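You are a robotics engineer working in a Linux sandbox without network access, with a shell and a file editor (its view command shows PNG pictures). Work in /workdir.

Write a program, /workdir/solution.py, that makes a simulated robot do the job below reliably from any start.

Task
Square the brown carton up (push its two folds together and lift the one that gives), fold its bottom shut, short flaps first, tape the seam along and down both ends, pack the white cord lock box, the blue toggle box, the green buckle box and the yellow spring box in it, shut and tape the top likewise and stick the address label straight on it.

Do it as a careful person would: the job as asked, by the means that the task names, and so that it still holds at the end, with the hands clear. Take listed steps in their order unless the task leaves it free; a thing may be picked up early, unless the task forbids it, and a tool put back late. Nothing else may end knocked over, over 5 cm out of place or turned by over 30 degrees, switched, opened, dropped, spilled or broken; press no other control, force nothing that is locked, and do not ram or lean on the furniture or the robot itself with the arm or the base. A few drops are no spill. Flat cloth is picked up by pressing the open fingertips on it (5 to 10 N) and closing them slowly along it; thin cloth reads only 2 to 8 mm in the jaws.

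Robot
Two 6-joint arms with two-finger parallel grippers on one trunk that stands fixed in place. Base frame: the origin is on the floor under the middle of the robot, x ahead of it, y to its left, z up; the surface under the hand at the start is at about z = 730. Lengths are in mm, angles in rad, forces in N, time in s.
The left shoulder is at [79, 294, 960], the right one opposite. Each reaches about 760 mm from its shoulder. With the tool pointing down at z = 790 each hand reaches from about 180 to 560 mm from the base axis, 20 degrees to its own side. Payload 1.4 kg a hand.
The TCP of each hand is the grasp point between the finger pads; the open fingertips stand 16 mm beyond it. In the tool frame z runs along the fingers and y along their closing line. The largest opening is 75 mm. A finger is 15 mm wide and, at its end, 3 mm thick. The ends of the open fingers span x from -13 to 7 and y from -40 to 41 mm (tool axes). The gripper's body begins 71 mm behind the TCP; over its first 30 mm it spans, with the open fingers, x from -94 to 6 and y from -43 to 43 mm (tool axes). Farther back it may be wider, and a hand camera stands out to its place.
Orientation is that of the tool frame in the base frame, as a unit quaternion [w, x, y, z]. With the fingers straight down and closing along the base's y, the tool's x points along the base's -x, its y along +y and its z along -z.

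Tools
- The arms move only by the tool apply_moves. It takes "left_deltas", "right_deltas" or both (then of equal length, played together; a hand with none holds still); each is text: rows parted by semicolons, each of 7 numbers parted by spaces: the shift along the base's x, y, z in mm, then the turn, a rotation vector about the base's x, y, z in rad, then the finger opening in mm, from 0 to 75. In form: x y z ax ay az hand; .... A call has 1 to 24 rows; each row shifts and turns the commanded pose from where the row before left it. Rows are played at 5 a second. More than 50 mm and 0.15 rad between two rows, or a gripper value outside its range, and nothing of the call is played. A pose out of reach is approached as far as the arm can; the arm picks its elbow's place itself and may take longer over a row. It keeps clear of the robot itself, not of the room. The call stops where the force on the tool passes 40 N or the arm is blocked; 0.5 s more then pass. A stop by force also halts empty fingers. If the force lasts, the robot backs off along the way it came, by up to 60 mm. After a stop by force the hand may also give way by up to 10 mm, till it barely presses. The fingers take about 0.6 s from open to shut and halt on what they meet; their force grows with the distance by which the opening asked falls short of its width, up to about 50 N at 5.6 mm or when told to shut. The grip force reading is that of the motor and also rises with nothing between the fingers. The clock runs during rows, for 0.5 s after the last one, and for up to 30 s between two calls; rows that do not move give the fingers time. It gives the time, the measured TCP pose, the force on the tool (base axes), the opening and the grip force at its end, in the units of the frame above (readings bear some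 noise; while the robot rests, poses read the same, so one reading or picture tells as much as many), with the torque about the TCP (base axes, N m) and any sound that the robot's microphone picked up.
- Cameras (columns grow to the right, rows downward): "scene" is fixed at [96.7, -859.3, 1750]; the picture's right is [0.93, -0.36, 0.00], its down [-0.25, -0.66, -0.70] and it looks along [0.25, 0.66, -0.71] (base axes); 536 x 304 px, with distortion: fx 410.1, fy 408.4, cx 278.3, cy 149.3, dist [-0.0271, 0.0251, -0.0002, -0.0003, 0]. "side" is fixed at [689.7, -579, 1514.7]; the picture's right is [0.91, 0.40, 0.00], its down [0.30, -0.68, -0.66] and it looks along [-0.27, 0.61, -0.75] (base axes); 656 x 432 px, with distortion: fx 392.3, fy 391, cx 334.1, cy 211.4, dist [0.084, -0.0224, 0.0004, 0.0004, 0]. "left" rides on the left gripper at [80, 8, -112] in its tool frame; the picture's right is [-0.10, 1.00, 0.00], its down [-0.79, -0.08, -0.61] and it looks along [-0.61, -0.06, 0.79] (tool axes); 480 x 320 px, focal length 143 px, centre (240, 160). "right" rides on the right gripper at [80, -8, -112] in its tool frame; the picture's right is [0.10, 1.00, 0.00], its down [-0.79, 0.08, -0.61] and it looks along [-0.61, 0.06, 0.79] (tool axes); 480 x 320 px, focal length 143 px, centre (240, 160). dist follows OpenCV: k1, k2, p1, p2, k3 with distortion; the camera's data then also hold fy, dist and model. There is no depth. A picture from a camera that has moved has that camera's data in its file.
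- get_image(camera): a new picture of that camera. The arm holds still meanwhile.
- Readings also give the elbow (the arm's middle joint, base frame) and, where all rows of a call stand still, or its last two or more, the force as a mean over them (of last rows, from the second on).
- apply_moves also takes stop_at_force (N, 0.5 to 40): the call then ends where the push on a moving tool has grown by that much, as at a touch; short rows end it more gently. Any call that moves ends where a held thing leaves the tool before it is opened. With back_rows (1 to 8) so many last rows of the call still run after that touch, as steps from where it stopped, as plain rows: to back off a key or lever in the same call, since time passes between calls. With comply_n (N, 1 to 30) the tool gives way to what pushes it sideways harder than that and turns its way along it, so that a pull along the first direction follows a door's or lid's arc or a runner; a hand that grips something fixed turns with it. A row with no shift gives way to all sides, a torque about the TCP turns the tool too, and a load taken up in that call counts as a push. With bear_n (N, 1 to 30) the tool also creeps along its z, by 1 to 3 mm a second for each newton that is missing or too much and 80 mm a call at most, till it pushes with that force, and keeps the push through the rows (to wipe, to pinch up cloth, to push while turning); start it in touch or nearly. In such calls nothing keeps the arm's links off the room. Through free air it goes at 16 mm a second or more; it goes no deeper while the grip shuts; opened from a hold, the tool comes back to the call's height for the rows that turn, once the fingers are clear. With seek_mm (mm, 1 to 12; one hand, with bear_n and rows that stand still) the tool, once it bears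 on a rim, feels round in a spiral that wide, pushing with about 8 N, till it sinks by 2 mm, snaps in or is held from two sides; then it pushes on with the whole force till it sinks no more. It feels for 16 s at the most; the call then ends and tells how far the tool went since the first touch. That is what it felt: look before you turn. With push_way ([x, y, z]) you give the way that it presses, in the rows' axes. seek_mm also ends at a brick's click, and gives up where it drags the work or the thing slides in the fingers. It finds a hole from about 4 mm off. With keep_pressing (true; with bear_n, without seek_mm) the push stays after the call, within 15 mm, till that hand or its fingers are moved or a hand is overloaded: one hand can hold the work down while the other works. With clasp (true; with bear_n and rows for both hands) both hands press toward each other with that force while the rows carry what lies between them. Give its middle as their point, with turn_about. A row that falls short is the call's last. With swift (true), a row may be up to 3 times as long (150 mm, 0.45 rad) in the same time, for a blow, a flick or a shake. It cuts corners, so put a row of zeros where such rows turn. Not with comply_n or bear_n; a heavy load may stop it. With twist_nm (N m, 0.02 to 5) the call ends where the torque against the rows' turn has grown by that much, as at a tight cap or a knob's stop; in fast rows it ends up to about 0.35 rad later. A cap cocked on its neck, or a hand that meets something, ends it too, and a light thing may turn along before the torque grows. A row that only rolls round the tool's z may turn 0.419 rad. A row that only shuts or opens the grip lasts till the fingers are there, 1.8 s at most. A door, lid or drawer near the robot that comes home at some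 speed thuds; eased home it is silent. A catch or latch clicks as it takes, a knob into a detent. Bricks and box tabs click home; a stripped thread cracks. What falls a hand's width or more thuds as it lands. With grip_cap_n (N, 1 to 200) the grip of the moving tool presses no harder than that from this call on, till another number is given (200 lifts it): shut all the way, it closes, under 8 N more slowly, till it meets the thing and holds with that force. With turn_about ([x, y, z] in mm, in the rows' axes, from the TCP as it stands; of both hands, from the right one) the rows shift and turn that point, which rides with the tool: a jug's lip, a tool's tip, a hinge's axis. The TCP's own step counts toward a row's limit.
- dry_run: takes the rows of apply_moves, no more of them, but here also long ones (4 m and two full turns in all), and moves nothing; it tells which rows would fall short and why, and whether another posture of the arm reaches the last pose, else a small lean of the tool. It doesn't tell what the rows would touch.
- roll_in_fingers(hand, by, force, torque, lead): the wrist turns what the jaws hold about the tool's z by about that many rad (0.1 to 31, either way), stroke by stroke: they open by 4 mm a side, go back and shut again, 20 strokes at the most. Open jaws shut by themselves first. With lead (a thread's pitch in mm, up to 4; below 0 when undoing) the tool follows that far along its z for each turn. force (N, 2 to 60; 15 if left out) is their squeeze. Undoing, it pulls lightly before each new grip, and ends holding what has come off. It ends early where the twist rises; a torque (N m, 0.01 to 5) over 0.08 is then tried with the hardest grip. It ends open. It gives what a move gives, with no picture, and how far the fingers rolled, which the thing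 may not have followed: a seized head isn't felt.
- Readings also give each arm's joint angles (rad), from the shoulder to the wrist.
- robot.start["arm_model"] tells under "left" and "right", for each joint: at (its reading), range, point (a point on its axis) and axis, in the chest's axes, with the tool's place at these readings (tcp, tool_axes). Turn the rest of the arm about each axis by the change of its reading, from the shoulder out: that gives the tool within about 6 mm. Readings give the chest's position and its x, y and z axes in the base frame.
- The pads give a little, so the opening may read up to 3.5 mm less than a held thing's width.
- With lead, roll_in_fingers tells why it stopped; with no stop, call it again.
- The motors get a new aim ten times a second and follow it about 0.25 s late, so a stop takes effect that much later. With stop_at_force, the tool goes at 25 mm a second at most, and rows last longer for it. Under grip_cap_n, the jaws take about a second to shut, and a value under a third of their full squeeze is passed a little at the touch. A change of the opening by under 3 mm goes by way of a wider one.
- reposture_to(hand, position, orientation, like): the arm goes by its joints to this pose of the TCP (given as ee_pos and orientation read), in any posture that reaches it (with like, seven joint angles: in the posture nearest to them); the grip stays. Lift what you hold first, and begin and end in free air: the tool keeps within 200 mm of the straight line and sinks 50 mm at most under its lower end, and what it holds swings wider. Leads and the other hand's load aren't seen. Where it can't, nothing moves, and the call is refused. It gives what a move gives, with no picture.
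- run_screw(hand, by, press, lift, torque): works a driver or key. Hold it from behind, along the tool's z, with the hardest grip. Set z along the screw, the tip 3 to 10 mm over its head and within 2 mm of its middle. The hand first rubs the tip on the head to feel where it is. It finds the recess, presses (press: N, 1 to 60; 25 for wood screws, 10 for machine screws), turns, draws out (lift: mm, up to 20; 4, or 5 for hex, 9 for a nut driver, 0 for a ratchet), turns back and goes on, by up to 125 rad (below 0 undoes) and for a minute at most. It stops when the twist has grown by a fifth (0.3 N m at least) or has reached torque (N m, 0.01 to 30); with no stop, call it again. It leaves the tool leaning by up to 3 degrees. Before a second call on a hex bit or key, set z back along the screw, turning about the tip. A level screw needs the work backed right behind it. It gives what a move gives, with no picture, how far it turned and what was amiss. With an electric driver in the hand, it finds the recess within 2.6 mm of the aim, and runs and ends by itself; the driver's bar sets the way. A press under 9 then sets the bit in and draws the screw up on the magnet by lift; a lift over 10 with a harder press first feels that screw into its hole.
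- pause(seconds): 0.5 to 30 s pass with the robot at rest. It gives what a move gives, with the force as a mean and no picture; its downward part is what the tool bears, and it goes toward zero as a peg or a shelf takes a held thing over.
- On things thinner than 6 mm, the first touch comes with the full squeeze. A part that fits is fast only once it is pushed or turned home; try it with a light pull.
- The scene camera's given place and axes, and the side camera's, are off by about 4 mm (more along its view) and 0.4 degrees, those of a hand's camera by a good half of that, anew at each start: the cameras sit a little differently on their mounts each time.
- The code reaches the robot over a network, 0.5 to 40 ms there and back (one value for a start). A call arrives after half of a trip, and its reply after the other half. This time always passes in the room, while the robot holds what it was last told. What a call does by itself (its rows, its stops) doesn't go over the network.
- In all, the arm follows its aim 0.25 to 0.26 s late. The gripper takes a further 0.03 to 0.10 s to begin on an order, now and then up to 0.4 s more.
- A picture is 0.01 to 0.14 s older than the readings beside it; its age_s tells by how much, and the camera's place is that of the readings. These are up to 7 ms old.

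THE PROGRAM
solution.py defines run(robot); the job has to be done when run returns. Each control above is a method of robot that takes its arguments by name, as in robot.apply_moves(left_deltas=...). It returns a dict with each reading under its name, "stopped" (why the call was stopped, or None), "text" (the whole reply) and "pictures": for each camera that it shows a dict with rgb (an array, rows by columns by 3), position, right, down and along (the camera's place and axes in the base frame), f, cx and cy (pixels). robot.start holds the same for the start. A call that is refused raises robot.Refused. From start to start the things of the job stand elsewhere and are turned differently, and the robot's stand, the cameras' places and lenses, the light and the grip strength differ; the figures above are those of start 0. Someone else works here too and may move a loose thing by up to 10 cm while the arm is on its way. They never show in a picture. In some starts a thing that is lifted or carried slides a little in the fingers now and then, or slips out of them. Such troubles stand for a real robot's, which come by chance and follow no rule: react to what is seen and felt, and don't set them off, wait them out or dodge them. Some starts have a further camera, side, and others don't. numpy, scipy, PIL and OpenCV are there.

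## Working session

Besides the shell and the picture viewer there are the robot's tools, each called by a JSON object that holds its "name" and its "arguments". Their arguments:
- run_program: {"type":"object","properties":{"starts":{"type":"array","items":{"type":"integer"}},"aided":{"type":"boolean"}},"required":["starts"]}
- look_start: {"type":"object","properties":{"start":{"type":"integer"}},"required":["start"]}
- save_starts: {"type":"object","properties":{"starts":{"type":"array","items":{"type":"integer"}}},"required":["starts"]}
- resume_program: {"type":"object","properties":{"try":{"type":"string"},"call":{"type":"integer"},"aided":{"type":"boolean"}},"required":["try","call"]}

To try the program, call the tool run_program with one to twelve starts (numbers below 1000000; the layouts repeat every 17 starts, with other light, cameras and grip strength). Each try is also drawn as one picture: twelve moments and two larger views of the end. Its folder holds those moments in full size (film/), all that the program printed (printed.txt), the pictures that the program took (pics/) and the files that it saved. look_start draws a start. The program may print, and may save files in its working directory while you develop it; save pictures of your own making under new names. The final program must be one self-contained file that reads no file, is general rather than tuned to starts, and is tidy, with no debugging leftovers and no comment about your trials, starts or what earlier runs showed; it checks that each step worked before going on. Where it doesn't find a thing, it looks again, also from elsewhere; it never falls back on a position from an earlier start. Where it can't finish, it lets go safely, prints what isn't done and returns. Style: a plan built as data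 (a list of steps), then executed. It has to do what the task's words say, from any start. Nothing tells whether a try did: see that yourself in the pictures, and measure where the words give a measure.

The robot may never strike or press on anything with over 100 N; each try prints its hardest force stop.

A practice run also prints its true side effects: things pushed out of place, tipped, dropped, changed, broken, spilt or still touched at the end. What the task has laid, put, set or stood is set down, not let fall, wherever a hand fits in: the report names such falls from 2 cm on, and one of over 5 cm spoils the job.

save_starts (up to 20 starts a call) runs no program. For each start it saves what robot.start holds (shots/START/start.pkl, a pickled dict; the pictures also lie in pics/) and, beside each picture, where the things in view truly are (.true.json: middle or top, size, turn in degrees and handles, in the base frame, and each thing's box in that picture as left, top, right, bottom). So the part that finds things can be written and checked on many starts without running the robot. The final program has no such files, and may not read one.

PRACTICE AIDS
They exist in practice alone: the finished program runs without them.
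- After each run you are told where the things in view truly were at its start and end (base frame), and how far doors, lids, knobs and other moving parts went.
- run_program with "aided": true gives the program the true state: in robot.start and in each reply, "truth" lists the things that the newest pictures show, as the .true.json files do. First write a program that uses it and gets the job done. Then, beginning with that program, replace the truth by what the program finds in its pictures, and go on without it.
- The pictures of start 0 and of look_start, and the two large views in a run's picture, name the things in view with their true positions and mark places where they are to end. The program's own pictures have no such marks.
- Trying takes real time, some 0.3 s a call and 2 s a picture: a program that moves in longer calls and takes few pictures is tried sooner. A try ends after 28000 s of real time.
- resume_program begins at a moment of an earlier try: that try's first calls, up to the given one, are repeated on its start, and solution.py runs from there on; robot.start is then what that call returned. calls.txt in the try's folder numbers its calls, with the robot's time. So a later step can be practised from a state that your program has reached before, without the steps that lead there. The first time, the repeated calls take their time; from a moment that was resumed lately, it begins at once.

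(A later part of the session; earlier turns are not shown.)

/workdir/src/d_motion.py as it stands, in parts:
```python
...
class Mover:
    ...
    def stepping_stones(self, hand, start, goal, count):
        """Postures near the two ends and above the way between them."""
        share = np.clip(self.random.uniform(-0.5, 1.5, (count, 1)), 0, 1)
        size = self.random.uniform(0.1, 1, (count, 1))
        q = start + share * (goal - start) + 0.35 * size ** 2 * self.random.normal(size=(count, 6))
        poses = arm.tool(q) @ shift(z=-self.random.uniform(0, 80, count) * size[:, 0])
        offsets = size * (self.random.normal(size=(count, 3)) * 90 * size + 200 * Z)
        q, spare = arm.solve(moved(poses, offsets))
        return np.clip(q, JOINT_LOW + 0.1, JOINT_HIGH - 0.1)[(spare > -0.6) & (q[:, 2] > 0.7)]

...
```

```bash
cd /workdir && cat src/f_holds.py src/g_steps.py
```

```text
# ---------------------------------------------------------------------------
# Choosing hand poses. Nothing moves here, so work places can be tried out in thought.
# ---------------------------------------------------------------------------

Choice = collections.namedtuple("Choice", "merit poses")

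AT_TIP = shift(3, 0, -TIP)                  # puts the middle of the fingertips at a frame's origin
OWN_END = {"left": 0, "right": 2}           # the short side of the carton that a hand works at
SHORT_FOLD = (-20, 0, 30, 60, 95, 125, 145, 160)
ON_STACK = 95                               # a short flap lies on the boxes
LONG_FOLD = (-14, 0, 30, 60, 90)
NEAR, FAR = LONG_SIDES
AMPLE = 18                                  # merit that needs no bettering
OVERHANG = 5                                # of a corner beyond the table's edge
GUN_GRIP = shift(-54, -17, -4) @ pointing(0, 0)
HALF_TURN = turn("z", 180)

# The roller's way: along the seam, above the top, and how far the gun's head swings back.
REACH = END + ROLLER_RADIUS
STROKE = {"before": (-REACH - 25, -52, -3), "start": (-REACH, -52, -3), "rise": (-REACH, -10, 0),
          "on": (-HALF_LENGTH + 5, ROLLER_RADIUS, 0), "tacked": (-35, ROLLER_RADIUS, 5),
          "off": (HALF_LENGTH - 8, ROLLER_RADIUS, 36), "drop": (REACH, -12, 42),
          "finish": (REACH, -52, 42)}


def lowest_point(thing):
    return min(origin(pose)[2] - abs(pose[2, :3]) @ half for pose, half in thing.blocks())


def rested(thing, above=0):
    """The thing lowered or raised till it stands on the table."""
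    return thing.at(moved(thing.pose, (TABLE + above - lowest_point(thing)) * Z))


def touching(poses, normal):
    """Poses whose fingertips' middle is on a surface, moved so that they just touch it."""
    corners = (TIP_CORNERS - TIP_CORNERS.mean(0)) @ np.swapaxes(poses[..., :3, :3], -1, -2)
    return moved(poses, -(corners * normal[..., None, :]).sum(-1).min(-1)[..., None] * normal)


def gun_on(carton, along, above, swing):
    """Pose of the gun with its roller at a place of the stroke."""
    return (carton.pose @ shift(along, 0, TOP + above) @ turn("y", 90 + swing) @ turn("x", -90)
            @ shift(*-ROLLER))


def carton_way(carton, goal, tumble):
    """The carton at moments of its way to a goal, tumbling about its length meanwhile."""
    level = goal.pose @ turn("x", -tumble)
    way = [carton.at(blend(carton.pose, level, share) @ turn("x", share * tumble))
           for share in np.linspace(0, 1, 5)]
    return [carton] + [rested(moment, 16 if tumble else 5) for moment in way] + [rested(goal)]


class Planner(Mover):
    def choose(self, hand, poses, gap, cost=0, **conditions):
        merit = self.merit(hand, poses, gap, **conditions)
        best = np.argmax(merit - cost - 50 * (merit <= 0))
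        return Choice(merit[best], poses[best])

    def on_carton(self, hand, poses, gap, cost, states, **conditions):
        """The best of poses that touch the carton, which is in given states meanwhile."""
        return self.choose(hand, poses, gap, cost, near=[[state] for state in states],
                           skip=("carton",), **conditions)

    def clasp_poses(self, hand, way):
        """Shut fingers against an end wall: before, all along the carton's way, and after."""
        phase, slant = combinations(range(0, 360, 10), (-46, -38, -30, 30, 38, 46))
        grip = (shift(CARD / 2 + 3 * sin(abs(slant))) @ turn("y", -90) @ turn("z", phase)
                @ turn("x", slant) @ AT_TIP)
        walls = [moment.wall(OWN_END[hand]) for moment in way]
        walls = np.array([walls[0] @ shift(22)] + walls + [walls[-1] @ shift(22)])
        return self.on_carton(hand, walls @ grip[:, None], 0, abs(abs(slant) - 38) / 4,
                              way[:1] + way + way[-1:])

    def straddle_poses(self, carton, **conditions):
        """Open left fingers above and on the two long flaps, ahead of the gun."""
        lean, swing, roll, along = combinations(range(10, 61, 10), (-25, -12, 0, 12, 25), (0, 180), (45, 70))
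        poses = touching(carton.pose @ shift(along, 0, TOP) @ pointing(180 + swing, lean, roll) @ AT_TIP, Z)
        return self.on_carton("left", np.stack([moved(poses, 70 * Z), poses], 1), OPEN,
                              abs(swing) / 3 + abs(lean - 35) / 10,
                              [carton.folded(dict.fromkeys(range(4), 90))] * 2, **conditions)

    def stroke_poses(self, carton, gun):
        """The right hand's poses along the stroke, for a gun held as given."""
        poses = np.array([gun_on(carton, *place) for place in STROKE.values()]) @ inv(gun.pose)
        shut = carton.folded(dict.fromkeys(range(4), 90))
        return self.on_carton("right", poses[None], 22, 0, [shut] * len(poses), held=gun)

    def sweep(self, hand, poses, gap, held=None):
        """All the balls of an arm at some poses."""
        arm = self.arms[hand]
        return arm.balls(arm.solve(poses)[0], gap, held).reshape(-1, 4)

    def taping_poses(self, carton, gun):
        """The stroke, the hold on both flaps at its start and the hold on the carton at its end."""
        stroke = self.stroke_poses(carton, gun)
        yield stroke
        yield self.straddle_poses(carton, beside=self.sweep("right", stroke.poses[[1, 4]], 22, gun))
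        yield self.press_poses("left", carton.folded(dict.fromkeys(range(4), 90)),
                               [(along, -56) for along in (0, -50, 50, -85)],
                               beside=self.sweep("right", stroke.poses[[-3, -1]], 22, gun))

    def push_poses(self, hand, carton, side):
        """A fingertip that pushes a long flap shut from outside."""
        direction, lean, roll = combinations(range(0, 360, 20), (25, 35, 45, 55), range(0, 360, 30))
        flaps = np.array([carton.flap(side, angle) for angle in LONG_FOLD])
        places = shift(*point_of(flaps, CARD / 2, 0, 58).T)
        poses = touching(places @ pointing(direction, lean, roll)[:, None] @ AT_TIP, flaps[:, :3, 0])
        return self.on_carton(hand, poses, 0, self.awkwardness(hand, carton, direction),
                              [carton.folded({side: max(angle, 0)}) for angle in LONG_FOLD])

    def backing_poses(self, hand, carton, side, **conditions):
        """A fingertip before and against a long wall, just under its crease."""
        direction, lean, roll = combinations(range(0, 360, 20), (15, 25, 35, 45, 55), range(0, 360, 30))
        wall = carton.wall(side)
        places = shift(*np.array([point_of(wall, out, 0, LONG_HINGE - 12) for out in (20, CARD / 2)]).T)
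        poses = touching(places @ pointing(direction, lean, roll)[:, None] @ AT_TIP, wall[:3, 0])
        return self.on_carton(hand, poses, 0, self.awkwardness(hand, carton, direction), [carton] * 2,
                              **conditions)

    def awkwardness(self, hand, carton, direction):
        """A cost for a hand that does not come from its own end of the carton."""
        return abs(wrap(direction + 180 - yaw_of(carton.wall(OWN_END[hand])))) / 15

    def short_flap_poses(self, hand, carton, most=180):
        """A fingertip that folds a short flap in, with the palm between the long flaps."""
        side, angles = OWN_END[hand], np.minimum(SHORT_FOLD, most)
        first, aside, roll = combinations((25, 35, 45), (-12, -6, 0, 6, 12), (90, -90))
        poses = []
        for angle in angles:
            lean = first * np.interp(angle, (0, 95, 150), (1, 0.55, 0.04))
            tool = carton.wall(side) @ turn("x", aside) @ pointing(180, lean, roll)
            across = carton.wall(side)[:3, 1]
            centring = np.clip(-(tool[:, :3, :3] @ vec(-40, 0, -85)) @ across, -42, 42)
            tool[:, :3, 3] = point_of(carton.flap(side, angle), 4, 0, 55) + centring[:, None] * across
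            poses.append(tool @ AT_TIP)
        states = [carton.folded({side: max(angle, 0) if angle < 130 else np.nan}) for angle in angles]
        return self.on_carton(hand, np.stack(poses, 1), 0, abs(aside) / 3 + (45 - first) / 5, states)

    def press_poses(self, hand, carton, places, height=TOP, **conditions):
        """A fingertip above and on the top, at one of some places (along, across)."""
        direction, lean, roll, k = combinations(range(0, 360, 30), (10, 25, 40), range(0, 360, 45),
                                                range(len(places)))
        along, across = np.array(places, float)[k.astype(int)].T
        poses = touching(carton.pose @ shift(along, across, height) @ pointing(direction, lean, roll) @ AT_TIP, Z)
        return self.on_carton(hand, np.stack([moved(poses, 50 * Z), poses], 1), 0, lean / 8 + k,
                              [carton] * 2, **conditions)

    def long_flap_poses(self, carton, side, packed=False):
        """The hand that pushes a long flap shut, its poses, and those of the other hand.

        The other hand backs the opposite wall or, on the boxes, holds the short flap down.
        """
        options = []
        for hand in ("left",) if packed else ("right", "left")[::int(sin(90 * side))]:
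            push = self.push_poses(hand, carton, side)
            beside = self.sweep(hand, push.poses[[1, -1]], 0)
            if packed:
                hold = self.press_poses("right", carton.folded({2: ON_STACK, side: 70}),
                                        [(-62, -26 * sin(90 * side))], SHORT_HINGE - 3, beside=beside)
            else:
                hold = self.backing_poses(OTHER[hand], carton, 4 - side, beside=beside)
            options.append((hand, push, hold))
            if min(push.merit, hold.merit) > AMPLE:
                break
        return max(options, key=lambda option: min(option[1].merit, option[2].merit))

    def folding_poses(self, carton, packed):
        """All that shutting the upper flaps takes."""
        yield self.short_flap_poses("left", carton)
        yield self.short_flap_poses("right", carton, ON_STACK if packed else 180)
        yield from self.long_flap_poses(carton.folded({0: 90, 2: 90}), FAR, packed)[1:]
        yield from self.long_flap_poses(carton.folded({0: 90, 2: 90, FAR: 53}), NEAR)[1:]

    def footing(self, thing, skip):
        """Room (mm) that a thing on the table has from the edge and from the other things."""
        corners = np.array(list(itertools.product((-1, 0, 1), repeat=3)), float)
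        points = np.vstack([carry(pose, corners * half) for pose, half in thing.blocks()])
        (table, half), = self.things["table"].blocks()
        feet = carry(inv(table), points[points[:, 2] < points[:, 2].min() + 8])
        inside = (half[:2] - abs(feet[:, :2])).min()
        return min(inside + OVERHANG, block_distance(points, self.obstacles(skip + ("table",))).min() - 8)

    def best_place(self, places, needs, patience=70):
        """The first of some places where all needs are amply met, or else the best."""
        best, most = None, 0
        for count, place in enumerate(places):
            merit = np.inf
            for choice in needs(place):
                merit = min(merit, choice.merit)
                if merit <= most:
                    break
            if merit > most:
                best, most = place, merit
            if most > AMPLE * (1 - count / patience) and best:
                break
        return best

    def carton_places(self, carton, ideal, yaws):
        """The carton at free places of the table, those near an ideal (x, y, yaw) first."""
        level = inv(spot(*origin(carton.pose), yaw_of(carton.pose))) @ carton.pose
        x, y, yaw = combinations(range(340, 601, 30), range(-270, 271, 45), yaws)
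        for k in np.argsort(norm((np.c_[x, y, yaw] - ideal) * vec(1, 0.55, 3), axis=1)):
            place = rested(carton.at(spot(x[k], y[k], 0, yaw[k]) @ level))
            if self.footing(place, ("carton",)) > 0:
                yield place


# ---------------------------------------------------------------------------
# The steps of the job
# ---------------------------------------------------------------------------

CREASE_TIME = 14                            # seconds that a fold is held to make it stay
SHORT_PUSH, LONG_PUSH = 4.5, 7


class Job(Planner):
    def park(self, hand):
        """Take a hand out of the way, to its own side."""
        x, y, z, lean = combinations((280, 340), (260, 320, 380), (960, 1020), (20, 40))
        poses = shift(x, -SIGN[hand] * y, z) @ pointing(0, lean)
        arm = self.arms[hand]
        choice = self.choose(hand, poses[:, None], OPEN, abs(y - 350) / 20, held=arm.held)
        self.travel(hand, choice.poses[0])

    def reach(self, targets, gap=0):
        """Bring both hands to poses in free air, one after the other."""
        first, second = HANDS
        if ball_distance(self.sweep(first, targets[first], gap), self.standing_balls(second)) < ROOM:
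            first, second = second, first
            if ball_distance(self.sweep(first, targets[first], gap), self.standing_balls(second)) < ROOM:
                self.park(second)
        for hand in (first, second):
            self.travel(hand, targets[hand], gap)

    @staticmethod
    def poses_of(choice, purpose):
        if choice.merit <= -6:
            raise Trouble("no room to " + purpose)
        return choice.poses

    # -- Moving the carton ---------------------------------------------------

    def clasp(self, goal, tumble=0):
        """Carry the carton between the two hands."""
        carton = self.things["carton"]
        way = carton_way(carton, goal, tumble)
        poses = {hand: self.poses_of(self.clasp_poses(hand, way), "clasp the carton") for hand in HANDS}
        self.reach({hand: poses[hand][0] for hand in HANDS})
        squeeze = 5 + 1.3 * carton.weight
        paths = {}
        for hand in HANDS:
            bearing = [0] + [carton.weight / 2] * (len(way) - 2) + [0]
            paths[hand] = [Aim(pose, 0, lift * Z - squeeze * moment.wall(OWN_END[hand])[:3, 0])
                           for pose, moment, lift in zip(poses[hand][1:], way, bearing)]
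        self.move({hand: [Aim(poses[hand][1])] + paths[hand][:2] for hand in HANDS}, SLOW)
        self.move({hand: paths[hand][2:-1] for hand in HANDS}, 12)
        self.things["carton"] = way[-1]
        self.move({hand: [paths[hand][-1], Aim(poses[hand][-2]), Aim(poses[hand][-1])] for hand in HANDS}, SLOW)

    def place_carton(self, needs, ideal, yaws, tumble=0):
        """Bring the carton to a place that meets some needs."""
        carton = self.see_carton()
        if not tumble and self.footing(carton, ("carton",)) > -8 \
                and all(choice.merit > AMPLE / 2 for choice in needs(carton)):
            return

        def all_needs(place):
            yield from needs(place)
            for hand in HANDS:
                yield self.clasp_poses(hand, carton_way(carton, place, tumble))

        turned = carton.at(carton.pose @ turn("x", tumble))
        goal = self.best_place(self.carton_places(turned, ideal, yaws), all_needs)
        if goal is None:
            raise Trouble("no place to work on the carton")
        self.clasp(goal, tumble)

    # -- Folding -------------------------------------------------------------

    def fold_short_flaps(self, packed):
        carton = self.see_carton()
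        most = {"left": 180, "right": ON_STACK if packed else 180}
        poses = {hand: self.poses_of(self.short_flap_poses(hand, carton, most[hand]), "fold a short flap")
                 for hand in HANDS}
        paths = {}
        for hand in HANDS:
            angles = np.minimum(SHORT_FOLD, most[hand])
            pushes = np.where(angles < SHORT_FOLD, 14, np.where(angles > 0, SHORT_PUSH, 1))
            paths[hand] = [Aim(pose, 0, -push * carton.flap(OWN_END[hand], angle)[:3, 0])
                           for pose, angle, push in zip(poses[hand], angles, pushes)][1:]
        self.reach({hand: poses[hand][0] for hand in HANDS})
        self.move(paths, 10)
        self.wait(CREASE_TIME)
        self.peek("short held")
        self.move({hand: [Aim(pose) for pose in poses[hand][-2:1:-1]] for hand in HANDS}, 10)
        self.things["carton"] = carton.folded({0: 92, 2: 58 if packed else 92})

    def fold_long_flap(self, side, packed):
        carton = self.see_carton()
        hand, push, hold = self.long_flap_poses(carton, side, packed)
        push, hold = self.poses_of(push, "fold a long flap"), self.poses_of(hold, "steady the carton")
        helper = OTHER[hand]
        self.reach({hand: push[0], helper: hold[0]})
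        down = -18 * Z if packed else np.zeros(3)
        forces = [-LONG_PUSH * carton.flap(side, angle)[:3, 0] for angle in LONG_FOLD[1:]]
        self.move({helper: [Aim(hold[1]), Aim(hold[1], 0, down)]}, SLOW)
        self.move({hand: [Aim(push[1])] + [Aim(pose, 0, force) for pose, force in zip(push[1:], forces)],
                   helper: [Aim(hold[1], 0, down - 0.85 * force * vec(1, 1, 0)) for force in [0 * Z] + forces]}, SLOW)
        self.move({hand: [Aim(push[-1], 0, 1.4 * forces[-1])]}, SLOW)
        self.wait(CREASE_TIME)
        self.peek("long held")
        self.move({hand: [Aim(push[-1]), Aim(push[-2]), Aim(push[-3])],
                   helper: [Aim(hold[1]), Aim(hold[0])]}, SLOW)
        self.things["carton"] = carton.folded({0: 90, 2: 90, side: 53})

    # -- Taping --------------------------------------------------------------

    def pick(self, hand, name, grip, gap):
        """Take a thing from the table; grip is the tool's pose in the thing's frame."""
        thing = self.things[name]
        pose = thing.pose @ grip
        self.travel(hand, pose @ shift(z=-65), gap)
        self.settle(hand)
        self.move({hand: [Aim(pose, gap)]}, 10, dwell=1)
        self.grip(hand, 0)
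        self.arms[hand].held = self.things.pop(name).at(inv(self.arms[hand].pose()) @ thing.pose)
        self.nudge({hand: 70 * Z}, 10)

    def put(self, hand, name, pose, gap):
        """Set down what a hand holds."""
        arm = self.arms[hand]
        tool = pose @ inv(arm.held.pose)
        self.travel(hand, moved(tool, 60 * Z))
        self.move({hand: [Aim(tool)]}, SLOW, dwell=1)
        self.things[name], arm.held = arm.held.at(pose), None
        self.move({hand: [Aim(tool)]}, dwell=2)
        self.grip(hand, gap)
        self.move({hand: [Aim(tool @ shift(z=-65), gap)]})

    def tape(self):
        right = self.arms["right"]
        carton = self.see_carton()
        gun = right.held
        _, straddle, pin = (self.poses_of(choice, "tape the seam") for choice in self.taping_poses(carton, gun))
        along = carton.pose[:3, 0]

        def roll(place, push=(0, 0), off=(0, 0)):
            u, w, swing = STROKE[place]
            return Aim(gun_on(carton, u + off[0], w + off[1], swing) @ inv(right.held.pose), 0,
                       push[0] * along + push[1] * Z, point_of(right.held.pose, *ROLLER))

        self.travel("right", roll("before").pose)
        self.travel("left", straddle[0], OPEN)
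        self.move({"left": [Aim(moved(straddle[1], 30 * Z), OPEN), Aim(moved(straddle[1], 15 * Z), OPEN, -10 * Z),
                            Aim(straddle[1], OPEN, -24 * Z)]}, SLOW, dwell=2)
        carton = self.see_carton()
        along = carton.pose[:3, 0]
        self.see_held_gun()
        self.move({"right": [roll("before")]}, SLOW, dwell=1)
        self.settle("right")
        for aims in ([roll("start"), roll("start", (5, 0))], [roll("rise", (4, 1))], [roll("rise", (0, 1), (-1, 0))],
                     [roll("rise", (0, 1), (-3, 14)), roll("on", (1, 0), (-14, 3)), roll("on", (1, 0), (0, 2))],
                     [roll("on", (1, -5))], [roll("tacked", (1, -6))]):
            self.move({"right": aims}, 6)
            self.peek("stroke")
        self.move({"left": [Aim(straddle[1], OPEN), Aim(straddle[0], OPEN)]}, SLOW)
        self.travel("left", pin[0], 0)
        self.move({"left": [Aim(pin[1]), Aim(pin[1], 0, -20 * Z)]}, SLOW)
        for aims in ([roll("off", (1, -5))], [roll("off", (1, 0), (0, 1))],
                     [roll("off", (1, 0), (16, 3)), roll("drop", (0, -1), (3, 16)), roll("drop", (0, -1), (2, 0))],
                     [roll("drop", (-4, -1))], [roll("finish", (-4, -1))]):
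            self.move({"right": aims}, 6)
            self.peek("stroke")
```

```bash
cd /workdir && cat dev.py solution.py; cat tools/pv.py tools/mont.py; ls tools; ls runs | tail -8; cat runs/053_start4/printed.txt | tail -30
```

```text
"""development harness: loads src/*.py into one namespace, counts calls, saves/resumes state"""
import glob,pickle,sys,time,types,os
sys.path[:0]=['/workdir','/workdir/tools']
S=types.ModuleType('core'); sys.modules['core']=S
for f in sorted(glob.glob(os.environ.get('SRC','/workdir/src')+'/*.py')): exec(compile(open(f).read(),f,'exec'),S.__dict__)
from core import *
import lib0
np.set_printoptions(precision=1,suppress=True,linewidth=200)
class Tap:
    def __init__(s,r,n=0): s.r=r; s.n=n; s.start=r.start; s.Refused=r.Refused; s.truth=r.start.get('truth',[]); s.pics=0
    def __getattr__(s,k):
        f=getattr(s.r,k)
        def g(**kw):
            r=f(**kw); s.n+=1
            if k=='get_image': s.truth=r.get('truth',[]); s.pics+=1
            else:
                for l in r['text'].split('\n'):
                    if l and not l.startswith(('left_','right_','chest','t:')) and 'joints allow' not in l and 'stops so far' not in l: print('  !!',s.n,l[:160])
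            return r
        return g
def save(m,name=None):
    r=m.robot; m.robot=None; pickle.dump(m,open('s%03d.pk'%r.n,'wb')); m.robot=r
    if name: print('[%s: call %d]'%(name,r.n))
def restore(robot,run,n,start='*'):
    m=pickle.load(open(glob.glob(f'/workdir/runs/{run:03d}_start{start}')[0]+'/s%03d.pk'%n,'rb')); m.robot=Tap(robot,n); return m
def TT(m): return {t['name'].replace('brown carton ',''):t for t in m.robot.truth}
def true_carton(T):
    o,R,th,fl,e=lib0.carton_from_truth(T); P=np.eye(4); P[:3,:3]=R; P[:3,3]=o+R@vec(-75*cos(th),1.75+75*sin(th),0)
    c=Carton(P,th-90); c.flaps=np.array([[fl.get(k+e,np.nan) for k in 'lbrf'] for e in 'tb'])
    if R[2,2]<-.7: c.pose=P@turn('x',180); c.skew=-c.skew; c.flaps=c.flaps[::-1][:,[0,3,2,1]]
    if abs(R[2,2])>.7 and c.pose[1,0]<0: c.pose=c.pose@turn('z',180); c.flaps=np.roll(c.flaps,2,1)
    return c
def snap(m,cam='side',name=None):
    r=m.robot.get_image(camera=cam); r['last']=m.reply if 'arm_model' not in m.reply else {k:v for k,v in m.reply.items() if k!='arm_model'}
    pickle.dump(r,open((name or 'p%03d'%m.robot.n)+'.pkl','wb')); return TT(m)
def state(m,cam='side',note=''):
    T=snap(m,cam)
    try: c=true_carton(T)
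    except Exception: print(m.robot.n,note,'no carton'); return m.things.get('carton')
    print('#%d'%m.robot.n,note,'c',origin(c.pose).round(),'yaw %.0f skew %.0f'%(yaw_of(c.pose),c.skew),c.flaps[0].round(),*(['tilt %.0f'%np.degrees(np.arccos(min(1,c.pose[2,2])))] if c.pose[2,2]<.999 else []))
    old=m.things.get('carton'); c.flaps=np.where(np.isnan(c.flaps),old.flaps if old else 0,c.flaps); m.things['carton']=c; save(m); return c
def start4(robot,n=0,old=None):
    """Mover with the known calibration and furniture of start 4"""
    from cal4 import CAL
    from lay import truth
    r=Tap(robot,n)
    if old: d=pickle.load(open(glob.glob(f'/workdir/runs/{old:03d}_*')[0]+'/p%03d.pkl'%n,'rb')); r.start=d['last']
    m=TruthJob(r); T=truth(4)
    for h,a in m.arms.items():
        o,b={'left':([.27,.29,.03,.54,1.12,.46],[2.1,-1,-2,.0021,-.0171,0]),'right':([.02,1.01,.02,-2.76,.38,-2.92],[-11.3,2.7,-2.8,.005,-.0297,0])}[h]; a.offset=np.radians(o); a.base=ARM_BASE[h]@twist(vec(*b))
        if old: a.aim=Aim(None,d['cmd'][h][2])
        m.restart(h)
        if old: a.command=np.eye(4); a.command[:3,3],a.command[:3,:3]=d['cmd'][h][:2]
    m.things['table'],m.things['room']=make_table(spot(255,-58,730,0),710,1056); m.things['stand']=make_stand(spot(730,55,730,0))
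    for b in BOXES: m.things[b]=make_box(spot(*T[b]['centre'],T[b]['yaw']))
    L=spot(643,-357,805,0); m.things['label']=make_label(L); m.things['feeder']=make_feeder(L); m.things['gun']=make_gun(spot(476,-457,759,0))
    return m
def true_pose(m,name,cams=('side','scene')):
    t=snap(m,'side').get(name)
    return None if t is None else spot(*t['centre'],t['yaw'])
class TruthJob(Job):
    def see_carton(m):
        w=m.things['carton'].weight if 'carton' in m.things else 1; c=state(m); c.weight=w; return c
    def gun_truth(m):
        g=TT(m).get('red tape gun'); a=m.arms['right']
        if not g: return None
        c,R=lib0.gun_from_truth(g,(a.pose()@a.held.pose)[:3,:3]); P=shift(*c); P[:3,:3]=R; return P
    def see_held_gun(m):
        snap(m); P=m.gun_truth(); a=m.arms['right']
        if P is not None: print('in hand',apart(a.held.pose,inv(a.pose())@P)); a.held.pose=inv(a.pose())@P
    def peek(m,note):
        F=lambda h:'%s%s'%((point_of(m.arms[h].pose(),*m.arms[h].aim.at)-point_of(m.arms[h].aim.pose,*m.arms[h].aim.at)).round(),np.round(m.reply[h+'_wrist_force']))
        c=state(m,note=note+' L'+F('left')+' R'+F('right'))
        if m.arms['right'].held and (P:=m.gun_truth()) is not None: P=inv(c.pose)@P; print('    roller',(point_of(P,*ROLLER)-TOP*Z).round(),'swing %.0f'%np.degrees(np.arcsin(-P[0,0])),'axis',(P[:3,2]*57.3).round())
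import sys; sys.path.insert(0,'/workdir')
from dev import *
def run(robot):
    m=start4(robot,61,31); t0=time.time()
    m.place_carton(lambda c:m.folding_poses(c,False),(410,0,110),range(75,136,15)); print(time.time()-t0)
    m.fold_short_flaps(False); m.fold_long_flap(FAR,False); m.fold_long_flap(NEAR,False); m.see_carton(); print(time.time()-t0)
    g=make_gun(inv(GUN_GRIP@HALF_TURN))
    m.place_carton(lambda c:m.taping_poses(c,g),(470,0,133),range(110,156,8)); m.see_carton(); print(time.time()-t0)
    m.park('left')
    m.pick('right','gun',GUN_GRIP,60); m.put('right','gun',spot(383,-431,759,73),60)
    P=true_pose(m,'red tape gun'); print(P)
    if P is not None: m.things['gun'].pose=P
    m.pick('right','gun',GUN_GRIP@HALF_TURN,60)
    m.tape(); print(time.time()-t0)
"""pv.py run out cols zoom half name[:x,y,z]...  -> montage of crops of saved pkl pictures"""
import sys,glob,pickle,cv2,numpy as np
sys.path[:0]=['/workdir','/workdir/tools']
from mont import mont
from lib0 import *
def rundir(r): return sorted(glob.glob(f'/workdir/runs/{int(r):03d}_*'))[0]
def load(r,n): return pickle.load(open(f'{rundir(r)}/{n if not str(n).isdigit() else "p%03d"%int(n)}.pkl','rb'))
def crop(c,P,half,size=480):
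    u=proj(c,P); z=(np.array(P)-c['position'])@c['along']; s=size/(2*half*c['f']/z)
    return cv2.warpAffine(c['rgb'][:,:,::-1],np.array([[s,0,size/2-s*u[0]],[0,s,size*.4-s*u[1]]]),(size,int(size*.8)),flags=cv2.INTER_CUBIC)
if __name__=='__main__':
    r,cols,size,half,P=sys.argv[1],int(sys.argv[2]),int(sys.argv[3]),float(sys.argv[4]),[float(v) for v in sys.argv[5].split(',')]
    names=sys.argv[6:] or sorted(f.split('/')[-1][:-4] for f in glob.glob(rundir(r)+'/p*.pkl'))
    ims=[]
    for n in names:
        (k,c),=load(r,n)['pictures'].items()
        ims.append(crop(c,P,half,size) if k in('side','scene') else cv2.resize(c['rgb'][:240,90:390][::-1,::-1,::-1],(size,int(size*.8)),interpolation=cv2.INTER_CUBIC))
    mont(ims,'/workdir/v/m.png',cols,1.0,names)
import cv2, numpy as np, sys
def mont(files, out, cols=3, scale=1.0, labels=None):
    ims=[cv2.imread(f) if isinstance(f,str) else f for f in files]
    ims=[cv2.resize(i,None,fx=scale,fy=scale,interpolation=cv2.INTER_CUBIC if scale>1 else cv2.INTER_AREA) for i in ims]
    h=max(i.shape[0] for i in ims); w=max(i.shape[1] for i in ims)
    rows=(len(ims)+cols-1)//cols
    M=np.zeros((rows*h,cols*w,3),np.uint8)
    for k,i in enumerate(ims):
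        r,c=divmod(k,cols)
        M[r*h:r*h+i.shape[0],c*w:c*w+i.shape[1]]=i
        t=labels[k] if labels else (files[k][-28:] if isinstance(files[k],str) else str(k))
        cv2.putText(M,t,(c*w+3,r*h+12),0,0.42,(0,255,255),1)
    cv2.imwrite(out,M)
if __name__=='__main__':
    mont(sys.argv[4:],sys.argv[1],int(sys.argv[2]),float(sys.argv[3]))
__pycache__
ba.py
ba2.py
ba3.py
ba4.py
ba5.py
ba6.py
ba7.py
cal4.py
dev.py
lay.py
mont.py
pv.py
ray.py
s2.py
s3.py
s4.py
s5.py
s6.py
s7.py
srch.py
047_start4
048_start4
049_start4
050_start12
050_start4
051_start4
052_start4
053_start4
#62  c [449. -37. 851.] yaw 83 skew -8 [ 0.  0. -0.  0.]
22.888108253479004
#70  c [433. -88. 851.] yaw 89 skew -6 [ 0.  0. -0. nan]
Traceback (most recent call last):
  File "solution.py", line 6, in run
    m.fold_short_flaps(False); m.fold_long_flap(FAR,False); m.fold_long_flap(NEAR,False); m.see_carton(); print(time.time()-t0)
    ~~~~~~~~~~~~~~~~~~^^^^^^^
  File "/workdir/src/g_steps.py", line 86, in fold_short_flaps
    self.reach({hand: poses[hand][0] for hand in HANDS})
    ~~~~~~~~~~^^^^^^^^^^^^^^^^^^^^^^^^^^^^^^^^^^^^^^^^^^
  File "/workdir/src/g_steps.py", line 28, in reach
    self.travel(hand, targets[hand], gap)
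    ~~~~~~~~~~~^^^^^^^^^^^^^^^^^^^^^^^^^^
  File "/workdir/src/d_motion.py", line 196, in travel
    corners = self.route(hand, arm.solve(arm.aim.pose)[0], goal, width)
  File "/workdir/src/d_motion.py", line 157, in route
    nodes = self.stepping_stones(hand, start, goal, count)
  File "/workdir/src/d_motion.py", line 183, in stepping_stones
    poses = arm.tool(q) @ shift(z=-self.random.uniform(0, 80, count) * size[:, 0])
            ^^^
NameError: name 'arm' is not defined. Did you mean: 'Arm'?
```

```bash
cd /workdir && python - <<'E'
import re
p='src/d_motion.py'; s=open(p).read()
s=s.replace('''        """Postures near the two ends and above the way between them."""
''','''        """Postures near the two ends and above the way between them."""
        arm = self.arms[hand]
''')
open(p,'w').write(s)
E
```

```text
(no output)
```

{"name": "resume_program", "arguments": {"try": "031_start4", "call": 61, "aided": true}}

```text
start 4: the program ran to its end; ended at 311 s after 104 calls; force stops 0; side effects: pk carton back bottom is still touched; pk gun is still touched; picture: runs/054_start4/film.png
truly, at the start (base frame, mm): white cord lock box middle [525.0, 378.0, 748.0], turned 149.0 degrees; brown carton inside top [408.0, 23.0, 808.0], turned -90.0 degrees; blue toggle box middle [325.0, 371.0, 748.0], turned -108.0 degrees; green buckle box middle [616.0, 167.0, 748.0], turned -173.0 degrees; yellow spring box middle [493.0, 209.0, 748.0], turned 143.0 degrees; address label middle [643.0, -357.0, 805.0], turned -90.0 degrees; brown carton back bottom flap middle [364.0, -127.0, 741.0], turned to 0.0 degrees (shut 90.0, open 0.0); brown carton left bottom flap middle [368.0, 58.0, 738.0], turned to 0.0 degrees (shut 90.0, open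 0.0); brown carton front bottom flap middle [364.0, 23.0, 732.0], turned to 0.0 degrees (shut 90.0, open 0.0); brown carton right bottom flap middle [368.0, -162.0, 734.0], turned to -0.0 degrees (shut 90.0, open 0.0); brown carton left wall middle [448.0, 58.0, 738.0], turned to 2.0 degrees (shut 90.0, open 0.0); brown carton back wall middle [448.0, -127.0, 741.0], turned to 178.0 degrees (shut 90.0, open 0.0); brown carton right wall middle [448.0, -162.0, 734.0], turned to 2.0 degrees (shut 90.0, open 0.0); brown carton left top flap middle [528.0, 58.0, 738.0], turned to 0.0 degrees (shut 90.0, open 0.0); brown carton front top flap middle [532.0, 23.0, 732.0], turned to 0.0 degrees (shut 90.0, open 0.0); brown carton back top flap middle [532.0, -127.0, 741.0], turned to 0.0 degrees (shut 90.0, open 0.0)
truly, at the end (base frame, mm): brown carton middle [374.0, -95.0, 851.0], turned -46.0 degrees; white cord lock box middle [525.0, 378.0, 748.0], turned 149.0 degrees; brown carton inside top [429.0, -41.0, 891.0], turned -46.0 degrees; blue toggle box middle [325.0, 371.0, 748.0], turned -108.0 degrees; green buckle box middle [616.0, 167.0, 748.0], turned -173.0 degrees; yellow spring box middle [491.0, 217.0, 748.0], turned 145.0 degrees; address label middle [643.0, -357.0, 805.0], turned -90.0 degrees; brown carton back bottom flap middle [461.0, -19.0, 897.0], turned to 90.6 degrees (shut 90.0, open 0.0); brown carton left bottom flap middle [378.0, 8.0, 888.0], turned to 98.1 degrees (shut 90.0, open 0.0); red tape gun middle [304.0, 84.0, 1009.0], turned -43.0 degrees; brown carton back wall middle [488.0, 8.0, 851.0], turned to 92.6 degrees (shut 90.0, open 0.0); brown carton left wall middle [353.0, 36.0, 851.0], turned to 87.4 degrees (shut 90.0, open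 0.0); brown carton front bottom flap middle [401.0, -68.0, 897.0], turned to 90.5 degrees (shut 90.0, open 0.0); brown carton right bottom flap middle [484.0, -96.0, 887.0], turned to 100.0 degrees (shut 90.0, open 0.0); brown carton left top flap middle [353.0, 36.0, 771.0], turned to 0.9 degrees (shut 90.0, open 0.0); brown carton right wall middle [509.0, -124.0, 851.0], turned to 87.4 degrees (shut 90.0, open 0.0)
truly, parts that move: brown carton back bottom flap turns from 90 (shut) to 0 (open) degrees: 0 at the start, -1.4 to 90.6 on the way, 90.6 at the end; brown carton left bottom flap turns from 90 (shut) to 0 (open) degrees: 0 at the start, 0 to 161.5 on the way, 98.1 at the end; brown carton front bottom flap turns from 90 (shut) to 0 (open) degrees: 0 at the start, -1.5 to 90.5 on the way, 90.5 at the end; brown carton right bottom flap turns from 90 (shut) to 0 (open) degrees: -0 at the start, -0 to 164.8 on the way, 100 at the end; brown carton left wall turns from 90 (shut) to 0 (open) degrees: 2 at the start, 2 to 101.1 on the way, 87.4 at the end; brown carton back wall turns from 90 (shut) to 0 (open) degrees: 178 at the start, 79 to 178 on the way, 92.6 at the end; brown carton right wall turns from 90 (shut) to 0 (open) degrees: 2 at the start, 2 to 101.1 on the way, 87.4 at the end; brown carton left top flap turns from 90 (shut) to 0 (open) degrees: 0 at the start, 0 to 1 on the way, 0.9 at the end
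  -1.     0.   383. ]
 [   1.     0.3    0.  -430. ]
 [   0.     0.     1.   759. ]
 [   0.     0.     0.     1. ]]
#128  c [431. -44. 851.] yaw 134 skew 3 [98. nan nan 53.]
#133  c [431. -44. 851.] yaw 134 skew 3 [ 98.  90. 100.  91.]
in hand (np.float64(5.37672821225582), np.float64(0.24832060250782884))
#140 stroke L[-6.  2. -7.][ 0. -1. 24.] R[-1.  2. -1.][ 4. -4. -3.] c [431. -44. 851.] yaw 134 skew 3 [ 98.  90. 100.  91.]
    roller [-126.    1.  -55.] swing -3 axis [-0. 57. -0.]
  !! 141 heard: rip
#142 stroke L[-6.  3. -8.][ 0. -1. 25.] R[-0.  4.  1.][ 3. -3. -6.] c [431. -44. 851.] yaw 134 skew 3 [ 98.  90. 100.  91.]
    roller [-126.   -6.  -10.] swing 0 axis [ 2. 57. -1.]
#144 stroke L[-6.  3. -8.][ 0. -1. 25.] R[4. 2. 5.][ 0.  0. -5.] c [431. -44. 851.] yaw 134 skew 3 [ 98.  90. 100.  91.]
    roller [-132.   -5.   -6.] swing 2 axis [ 0. 57. -1.]
#146 stroke L[-6.  3. -8.][-0. -1. 25.] R[-8.  7. -1.][ 1.  0. -3.] c [431. -44. 851.] yaw 134 skew 3 [ 98.  90. 100.  91.]
    roller [-98.   2.  12.] swing -1 axis [-3. 57.  0.]
  !! 147 heard: rip
#148 stroke L[-6.  3. -8.][ 0. -0. 26.] R[-6.  7.  1.][-0. -0.  2.] c [431. -44. 851.] yaw 134 skew 3 [ 98.  90. 100.  91.]
    roller [-98.   0.  12.] swing -0 axis [-2. 57. -0.]
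  !! 149 heard: rip, rip
#150 stroke L[-6.  2. -7.][-1. -1. 25.] R[-2.  2.  1.][ 2. -0.  3.] c [431. -44. 851.] yaw 134 skew 3 [ 98.  90. 100.  91.]
    roller [-34.   1.  11.] swing 5 axis [-0. 57. -0.]
  !! 154 heard: rip
  !! 155 heard: rip, rip, rip, rip
  !! 156 heard: rip, rip
#157 stroke L[-1. -0. -3.][-1. -0. 21.] R[-1.  6. -1.][-1. -1.  0.] c [431. -44. 851.] yaw 134 skew 3 [ 98.  90. 100.  91.]
    roller [104.  -3.  12.] swing 35 axis [-2. 57.  0.]
#159 stroke L[-1. -0. -3.][-1. -0. 21.] R[-3.  9. -0.][ 0. -1. -5.] c [431. -44. 851.] yaw 134 skew 3 [ 98.  90. 100.  91.]
    roller [108.  -5.  15.] swing 35 axis [-1. 57. -1.]
#161 stroke L[-1. -0. -3.][-0. -1. 21.] R[-2.  1. -4.][-0.  1. -3.] c [431. -44. 851.] yaw 134 skew 3 [ 98.  90. 100.  91.]
    roller [128.   2. -14.] swing 41 axis [-0. 57. -0.]
  !! 162 heard: rip
#163 stroke L[-1. -0. -3.][-1. -2. 20.] R[-3.  2. -4.][-4.  4. -3.] c [431. -44. 851.] yaw 134 skew 3 [ 98.  90. 100.  91.]
    roller [128.   2. -14.] swing 41 axis [-0. 57. -0.]
  !! 164 heard: rip, snap
#165 stroke L[-0.  1. -3.][ 0. -0. 21.] R[ 7.  7. 22.][-4.  2.  2.] c [431. -44. 851.] yaw 134 skew 3 [ 98.  90. 100.  91.]
    roller [126.  -5. -29.] swing 41 axis [ 1. 57. -3.]
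429.3252739906311
```

```bash
cd /workdir && head -30 runs/054_start4/printed.txt; python tools/pv.py 54 3 480 200 431,-44,880 142 150 157 161 163 165
```

```text
#62  c [449. -37. 851.] yaw 83 skew -8 [ 0.  0. -0.  0.]
23.238185167312622
#70  c [434. -88. 851.] yaw 88 skew -8 [ 0.  0. -0. nan]
#75 short held L[-2.  2.  3.][ 0. -5.  2.] R[ 3. -7. -1.][1. 4. 5.] c [434. -93. 851.] yaw 88 skew -3 [162.  -2. 165.  nan]
#77  c [434. -92. 851.] yaw 88 skew -2 [ 98.  -1. 100.  -1.]
#86 long held L[-3. -2. -1.][-2.  1.  1.] R[ 8. -5. -2.][ 3. -0.  5.] c [432. -93. 851.] yaw 91 skew 1 [ 98.  -1. 100.  90.]
#88  c [430. -91. 851.] yaw 91 skew 1 [ 98.  -1. 100.  53.]
#96 long held L[-11.  -4.  -1.][-2.  1. 12.] R[-3. -1. -3.][ 1. -0.  0.] c [422. -94. 851.] yaw 96 skew 3 [ 98.  90. 100.  53.]
#98  c [430. -94. 851.] yaw 97 skew 3 [ 98.  53. 100.  53.]
182.09603190422058
#99  c [430. -94. 851.] yaw 97 skew 3 [ 98.  53. 100.  53.]
#106  c [431. -44. 851.] yaw 134 skew 3 [ 98.  53. 100.  53.]
214.22894549369812
[[   0.3   -1.     0.   383. ]
 [   1.     0.3    0.  -430. ]
 [   0.     0.     1.   759. ]
 [   0.     0.     0.     1. ]]
#128  c [431. -44. 851.] yaw 134 skew 3 [98. nan nan 53.]
#133  c [431. -44. 851.] yaw 134 skew 3 [ 98.  90. 100.  91.]
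in hand (np.float64(5.37672821225582), np.float64(0.24832060250782884))
#140 stroke L[-6.  2. -7.][ 0. -1. 24.] R[-1.  2. -1.][ 4. -4. -3.] c [431. -44. 851.] yaw 134 skew 3 [ 98.  90. 100.  91.]
    roller [-126.    1.  -55.] swing -3 axis [-0. 57. -0.]
  !! 141 heard: rip
#142 stroke L[-6.  3. -8.][ 0. -1. 25.] R[-0.  4.  1.][ 3. -3. -6.] c [431. -44. 851.] yaw 134 skew 3 [ 98.  90. 100.  91.]
    roller [-126.   -6.  -10.] swing 0 axis [ 2. 57. -1.]
#144 stroke L[-6.  3. -8.][ 0. -1. 25.] R[4. 2. 5.][ 0.  0. -5.] c [431. -44. 851.] yaw 134 skew 3 [ 98.  90. 100.  91.]
    roller [-132.   -5.   -6.] swing 2 axis [ 0. 57. -1.]
#146 stroke L[-6.  3. -8.][-0. -1. 25.] R[-8.  7. -1.][ 1.  0. -3.] c [431. -44. 851.] yaw 134 skew 3 [ 98.  90. 100.  91.]
    roller [-98.   2.  12.] swing -1 axis [-3. 57.  0.]
  !! 147 heard: rip
```

View /workdir/v/m.png

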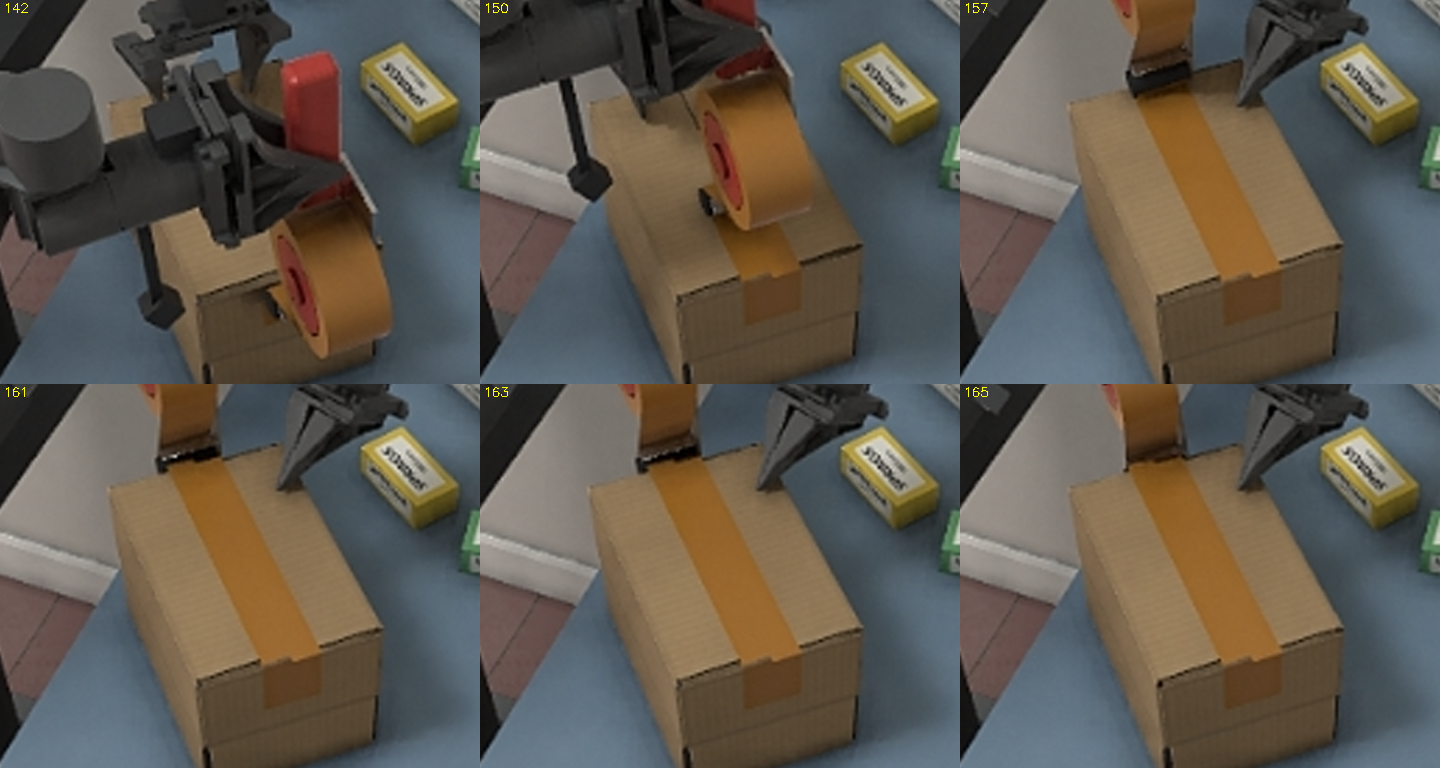

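```bash
cd /workdir && cat tools/ray.py; grep -n "def " lib0.py; for r in 016 017 018 019 020; do ls runs/${r}_*/ | tr '\n' ' '; echo; done; grep -h -A12 '"red tape gun' shots/4/pics/*side.true.json | head -60 | tr -d ' \n'
```

```text
import sys; sys.path[:0]=['/workdir','/workdir/tools']
from lib0 import *
def ray(c,u):
    K=np.array([[c['f'],0,c['cx']],[0,c.get('fy',c['f']),c['cy']],[0,0,1.]])
    x,y=cv2.undistortPoints(np.array([[u]],float),K,np.array(c.get('dist',[0.]*5),float)).ravel()
    return unit(x*A(*c['right'])+y*A(*c['down'])+A(*c['along']))
def onp(c,u,z,k=2):
    d=ray(c,u); p=A(*c['position']); return p+d*(z-p[k])/d[k]
def tri(*a):
    M=np.zeros((3,3));b=np.zeros(3)
    for c,u in a:
        d=ray(c,u);P=np.eye(3)-np.outer(d,d);M+=P;b+=P@A(*c['position'])
    return np.linalg.solve(M,b)
def wire(im,c,lo,hi,s,col=(0,255,0),R=np.eye(3),o=np.zeros(3)):
    C=np.array([[ (lo,hi)[(i>>k)&1][k] for k in range(3)] for i in range(8)],float)@R.T+o
    for i in range(8):
        for k in range(3):
            j=i|1<<k
            if j!=i:
                P=np.linspace(C[i],C[j],30); ok=(P-c['position'])@c['along']>30
                if ok.sum()>1: cv2.polylines(im,[((proj(c,P[ok])+.5)*s).astype(np.int32)],False,col,1)
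def big(c,s,g=.7): return cv2.resize(np.clip(255*(c['rgb'][:,:,::-1]/255.)**g,0,255).astype('u1'),None,fx=s,fy=s,interpolation=cv2.INTER_CUBIC)
5:def A(*v): return np.array(v,float)
6:def unit(v):
8:def q2R(q): return Rot.from_quat([q[1],q[2],q[3],q[0]]).as_matrix()
9:def rv(v): return Rot.from_rotvec(np.asarray(v,float)).as_matrix()
10:def lg(R): return Rot.from_matrix(R).as_rotvec()
11:def hd(a): return A(np.cos(rad(a)),np.sin(rad(a)),0)
12:def frame_zx(z,x):
14:def frame_zy(z,y):
20:def Ry(a): c,s=np.cos(a),np.sin(a); return np.array([[c,0,s],[0,1,0],[-s,0,c]])
21:def Rz(a): c,s=np.cos(a),np.sin(a); return np.array([[c,-s,0],[s,c,0],[0,0,1]])
22:def Rx(a): c,s=np.cos(a),np.sin(a); return np.array([[1,0,0],[0,c,-s],[0,s,c]])
23:def fk(h,q,full=False):
31:def ik(h,p,R):
41:def joints(r,h): return np.delete(np.array(r[h+'_joint angles']),2)
42:def proj(c,P):
49:    def __init__(s,robot,cmd=None):
53:    def pose(s,h): return np.array(s.last[h+'_ee_pos'],float),q2R(s.last[h+'_orientation'])
54:    def go(s,step=40,turn=0.13,still=0,**kw):
90:    def extra(s):
93:    def jump(s,h,p,R):
96:    def rel(s,h,d=(0,0,0),g=None,w=(0,0,0)):
98:    def show(s,h):
102:    def wait(s,t):
104:    def pic(s,c,name=None):
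109:    def state(s,c='side',name=None):
113:def resume(robot,run,n):
119:def jac(h,q):
122:def loaded(h,p,R,g,F,M=(0,0,0),at=16):
125:def carton_from_truth(T):
145:def _state(s,c='side',name=None):
152:def rectify(c,o,ex,ey,w,h,s=2):
157:def grid(im,w,h,s=2,st=20):
163:def jpath(h,a,c,n=8):
166:def gun_at(P,t,beta,F=(0,0,0),roller=A(-209,-34,0)):
169:def ikv(h,p,R):
179:def gun_grip(gam,gx=-68):
182:def gun_R(t,beta):
185:def gun_rev(P,t,beta,F=(0,0,0),roller=A(209,34,0)):
189:def tilt(az,a,x=None):
192:def gun_from_truth(g,G0):
195:    def res(w):
200:    def __init__(s,b,h='right'): s.b=b; s.h=h; s.XR=np.diag([1.,-1,-1])
201:    def see(s,cam='side',update=True):
208:    def at(s,P,t,beta,F=(0,0,0)):
calls.txt film film.png p002.pkl p008.pkl p010.pkl p012.pkl p014.pkl p016.pkl p018.pkl p020.pkl p022.pkl p024.pkl p026.pkl p028.pkl p030.pkl p032.pkl p034.pkl p036.pkl pics printed.txt solution.py 
calls.txt film film.png p014.pkl p016.pkl p018.pkl p020.pkl p022.pkl p024.pkl p025.pkl p027.pkl p029.pkl pics printed.txt solution.py 

calls.txt film film.png p002.pkl p009.pkl p018.pkl p019.pkl pics printed.txt solution.py 
calls.txt film film.png p021.pkl p023.pkl p025.pkl p027.pkl p029.pkl p031.pkl p033.pkl p035.pkl p037.pkl p039.pkl p041.pkl pics printed.txt solution.py ls: cannot access 'runs/018_*/': No such file or directory
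```

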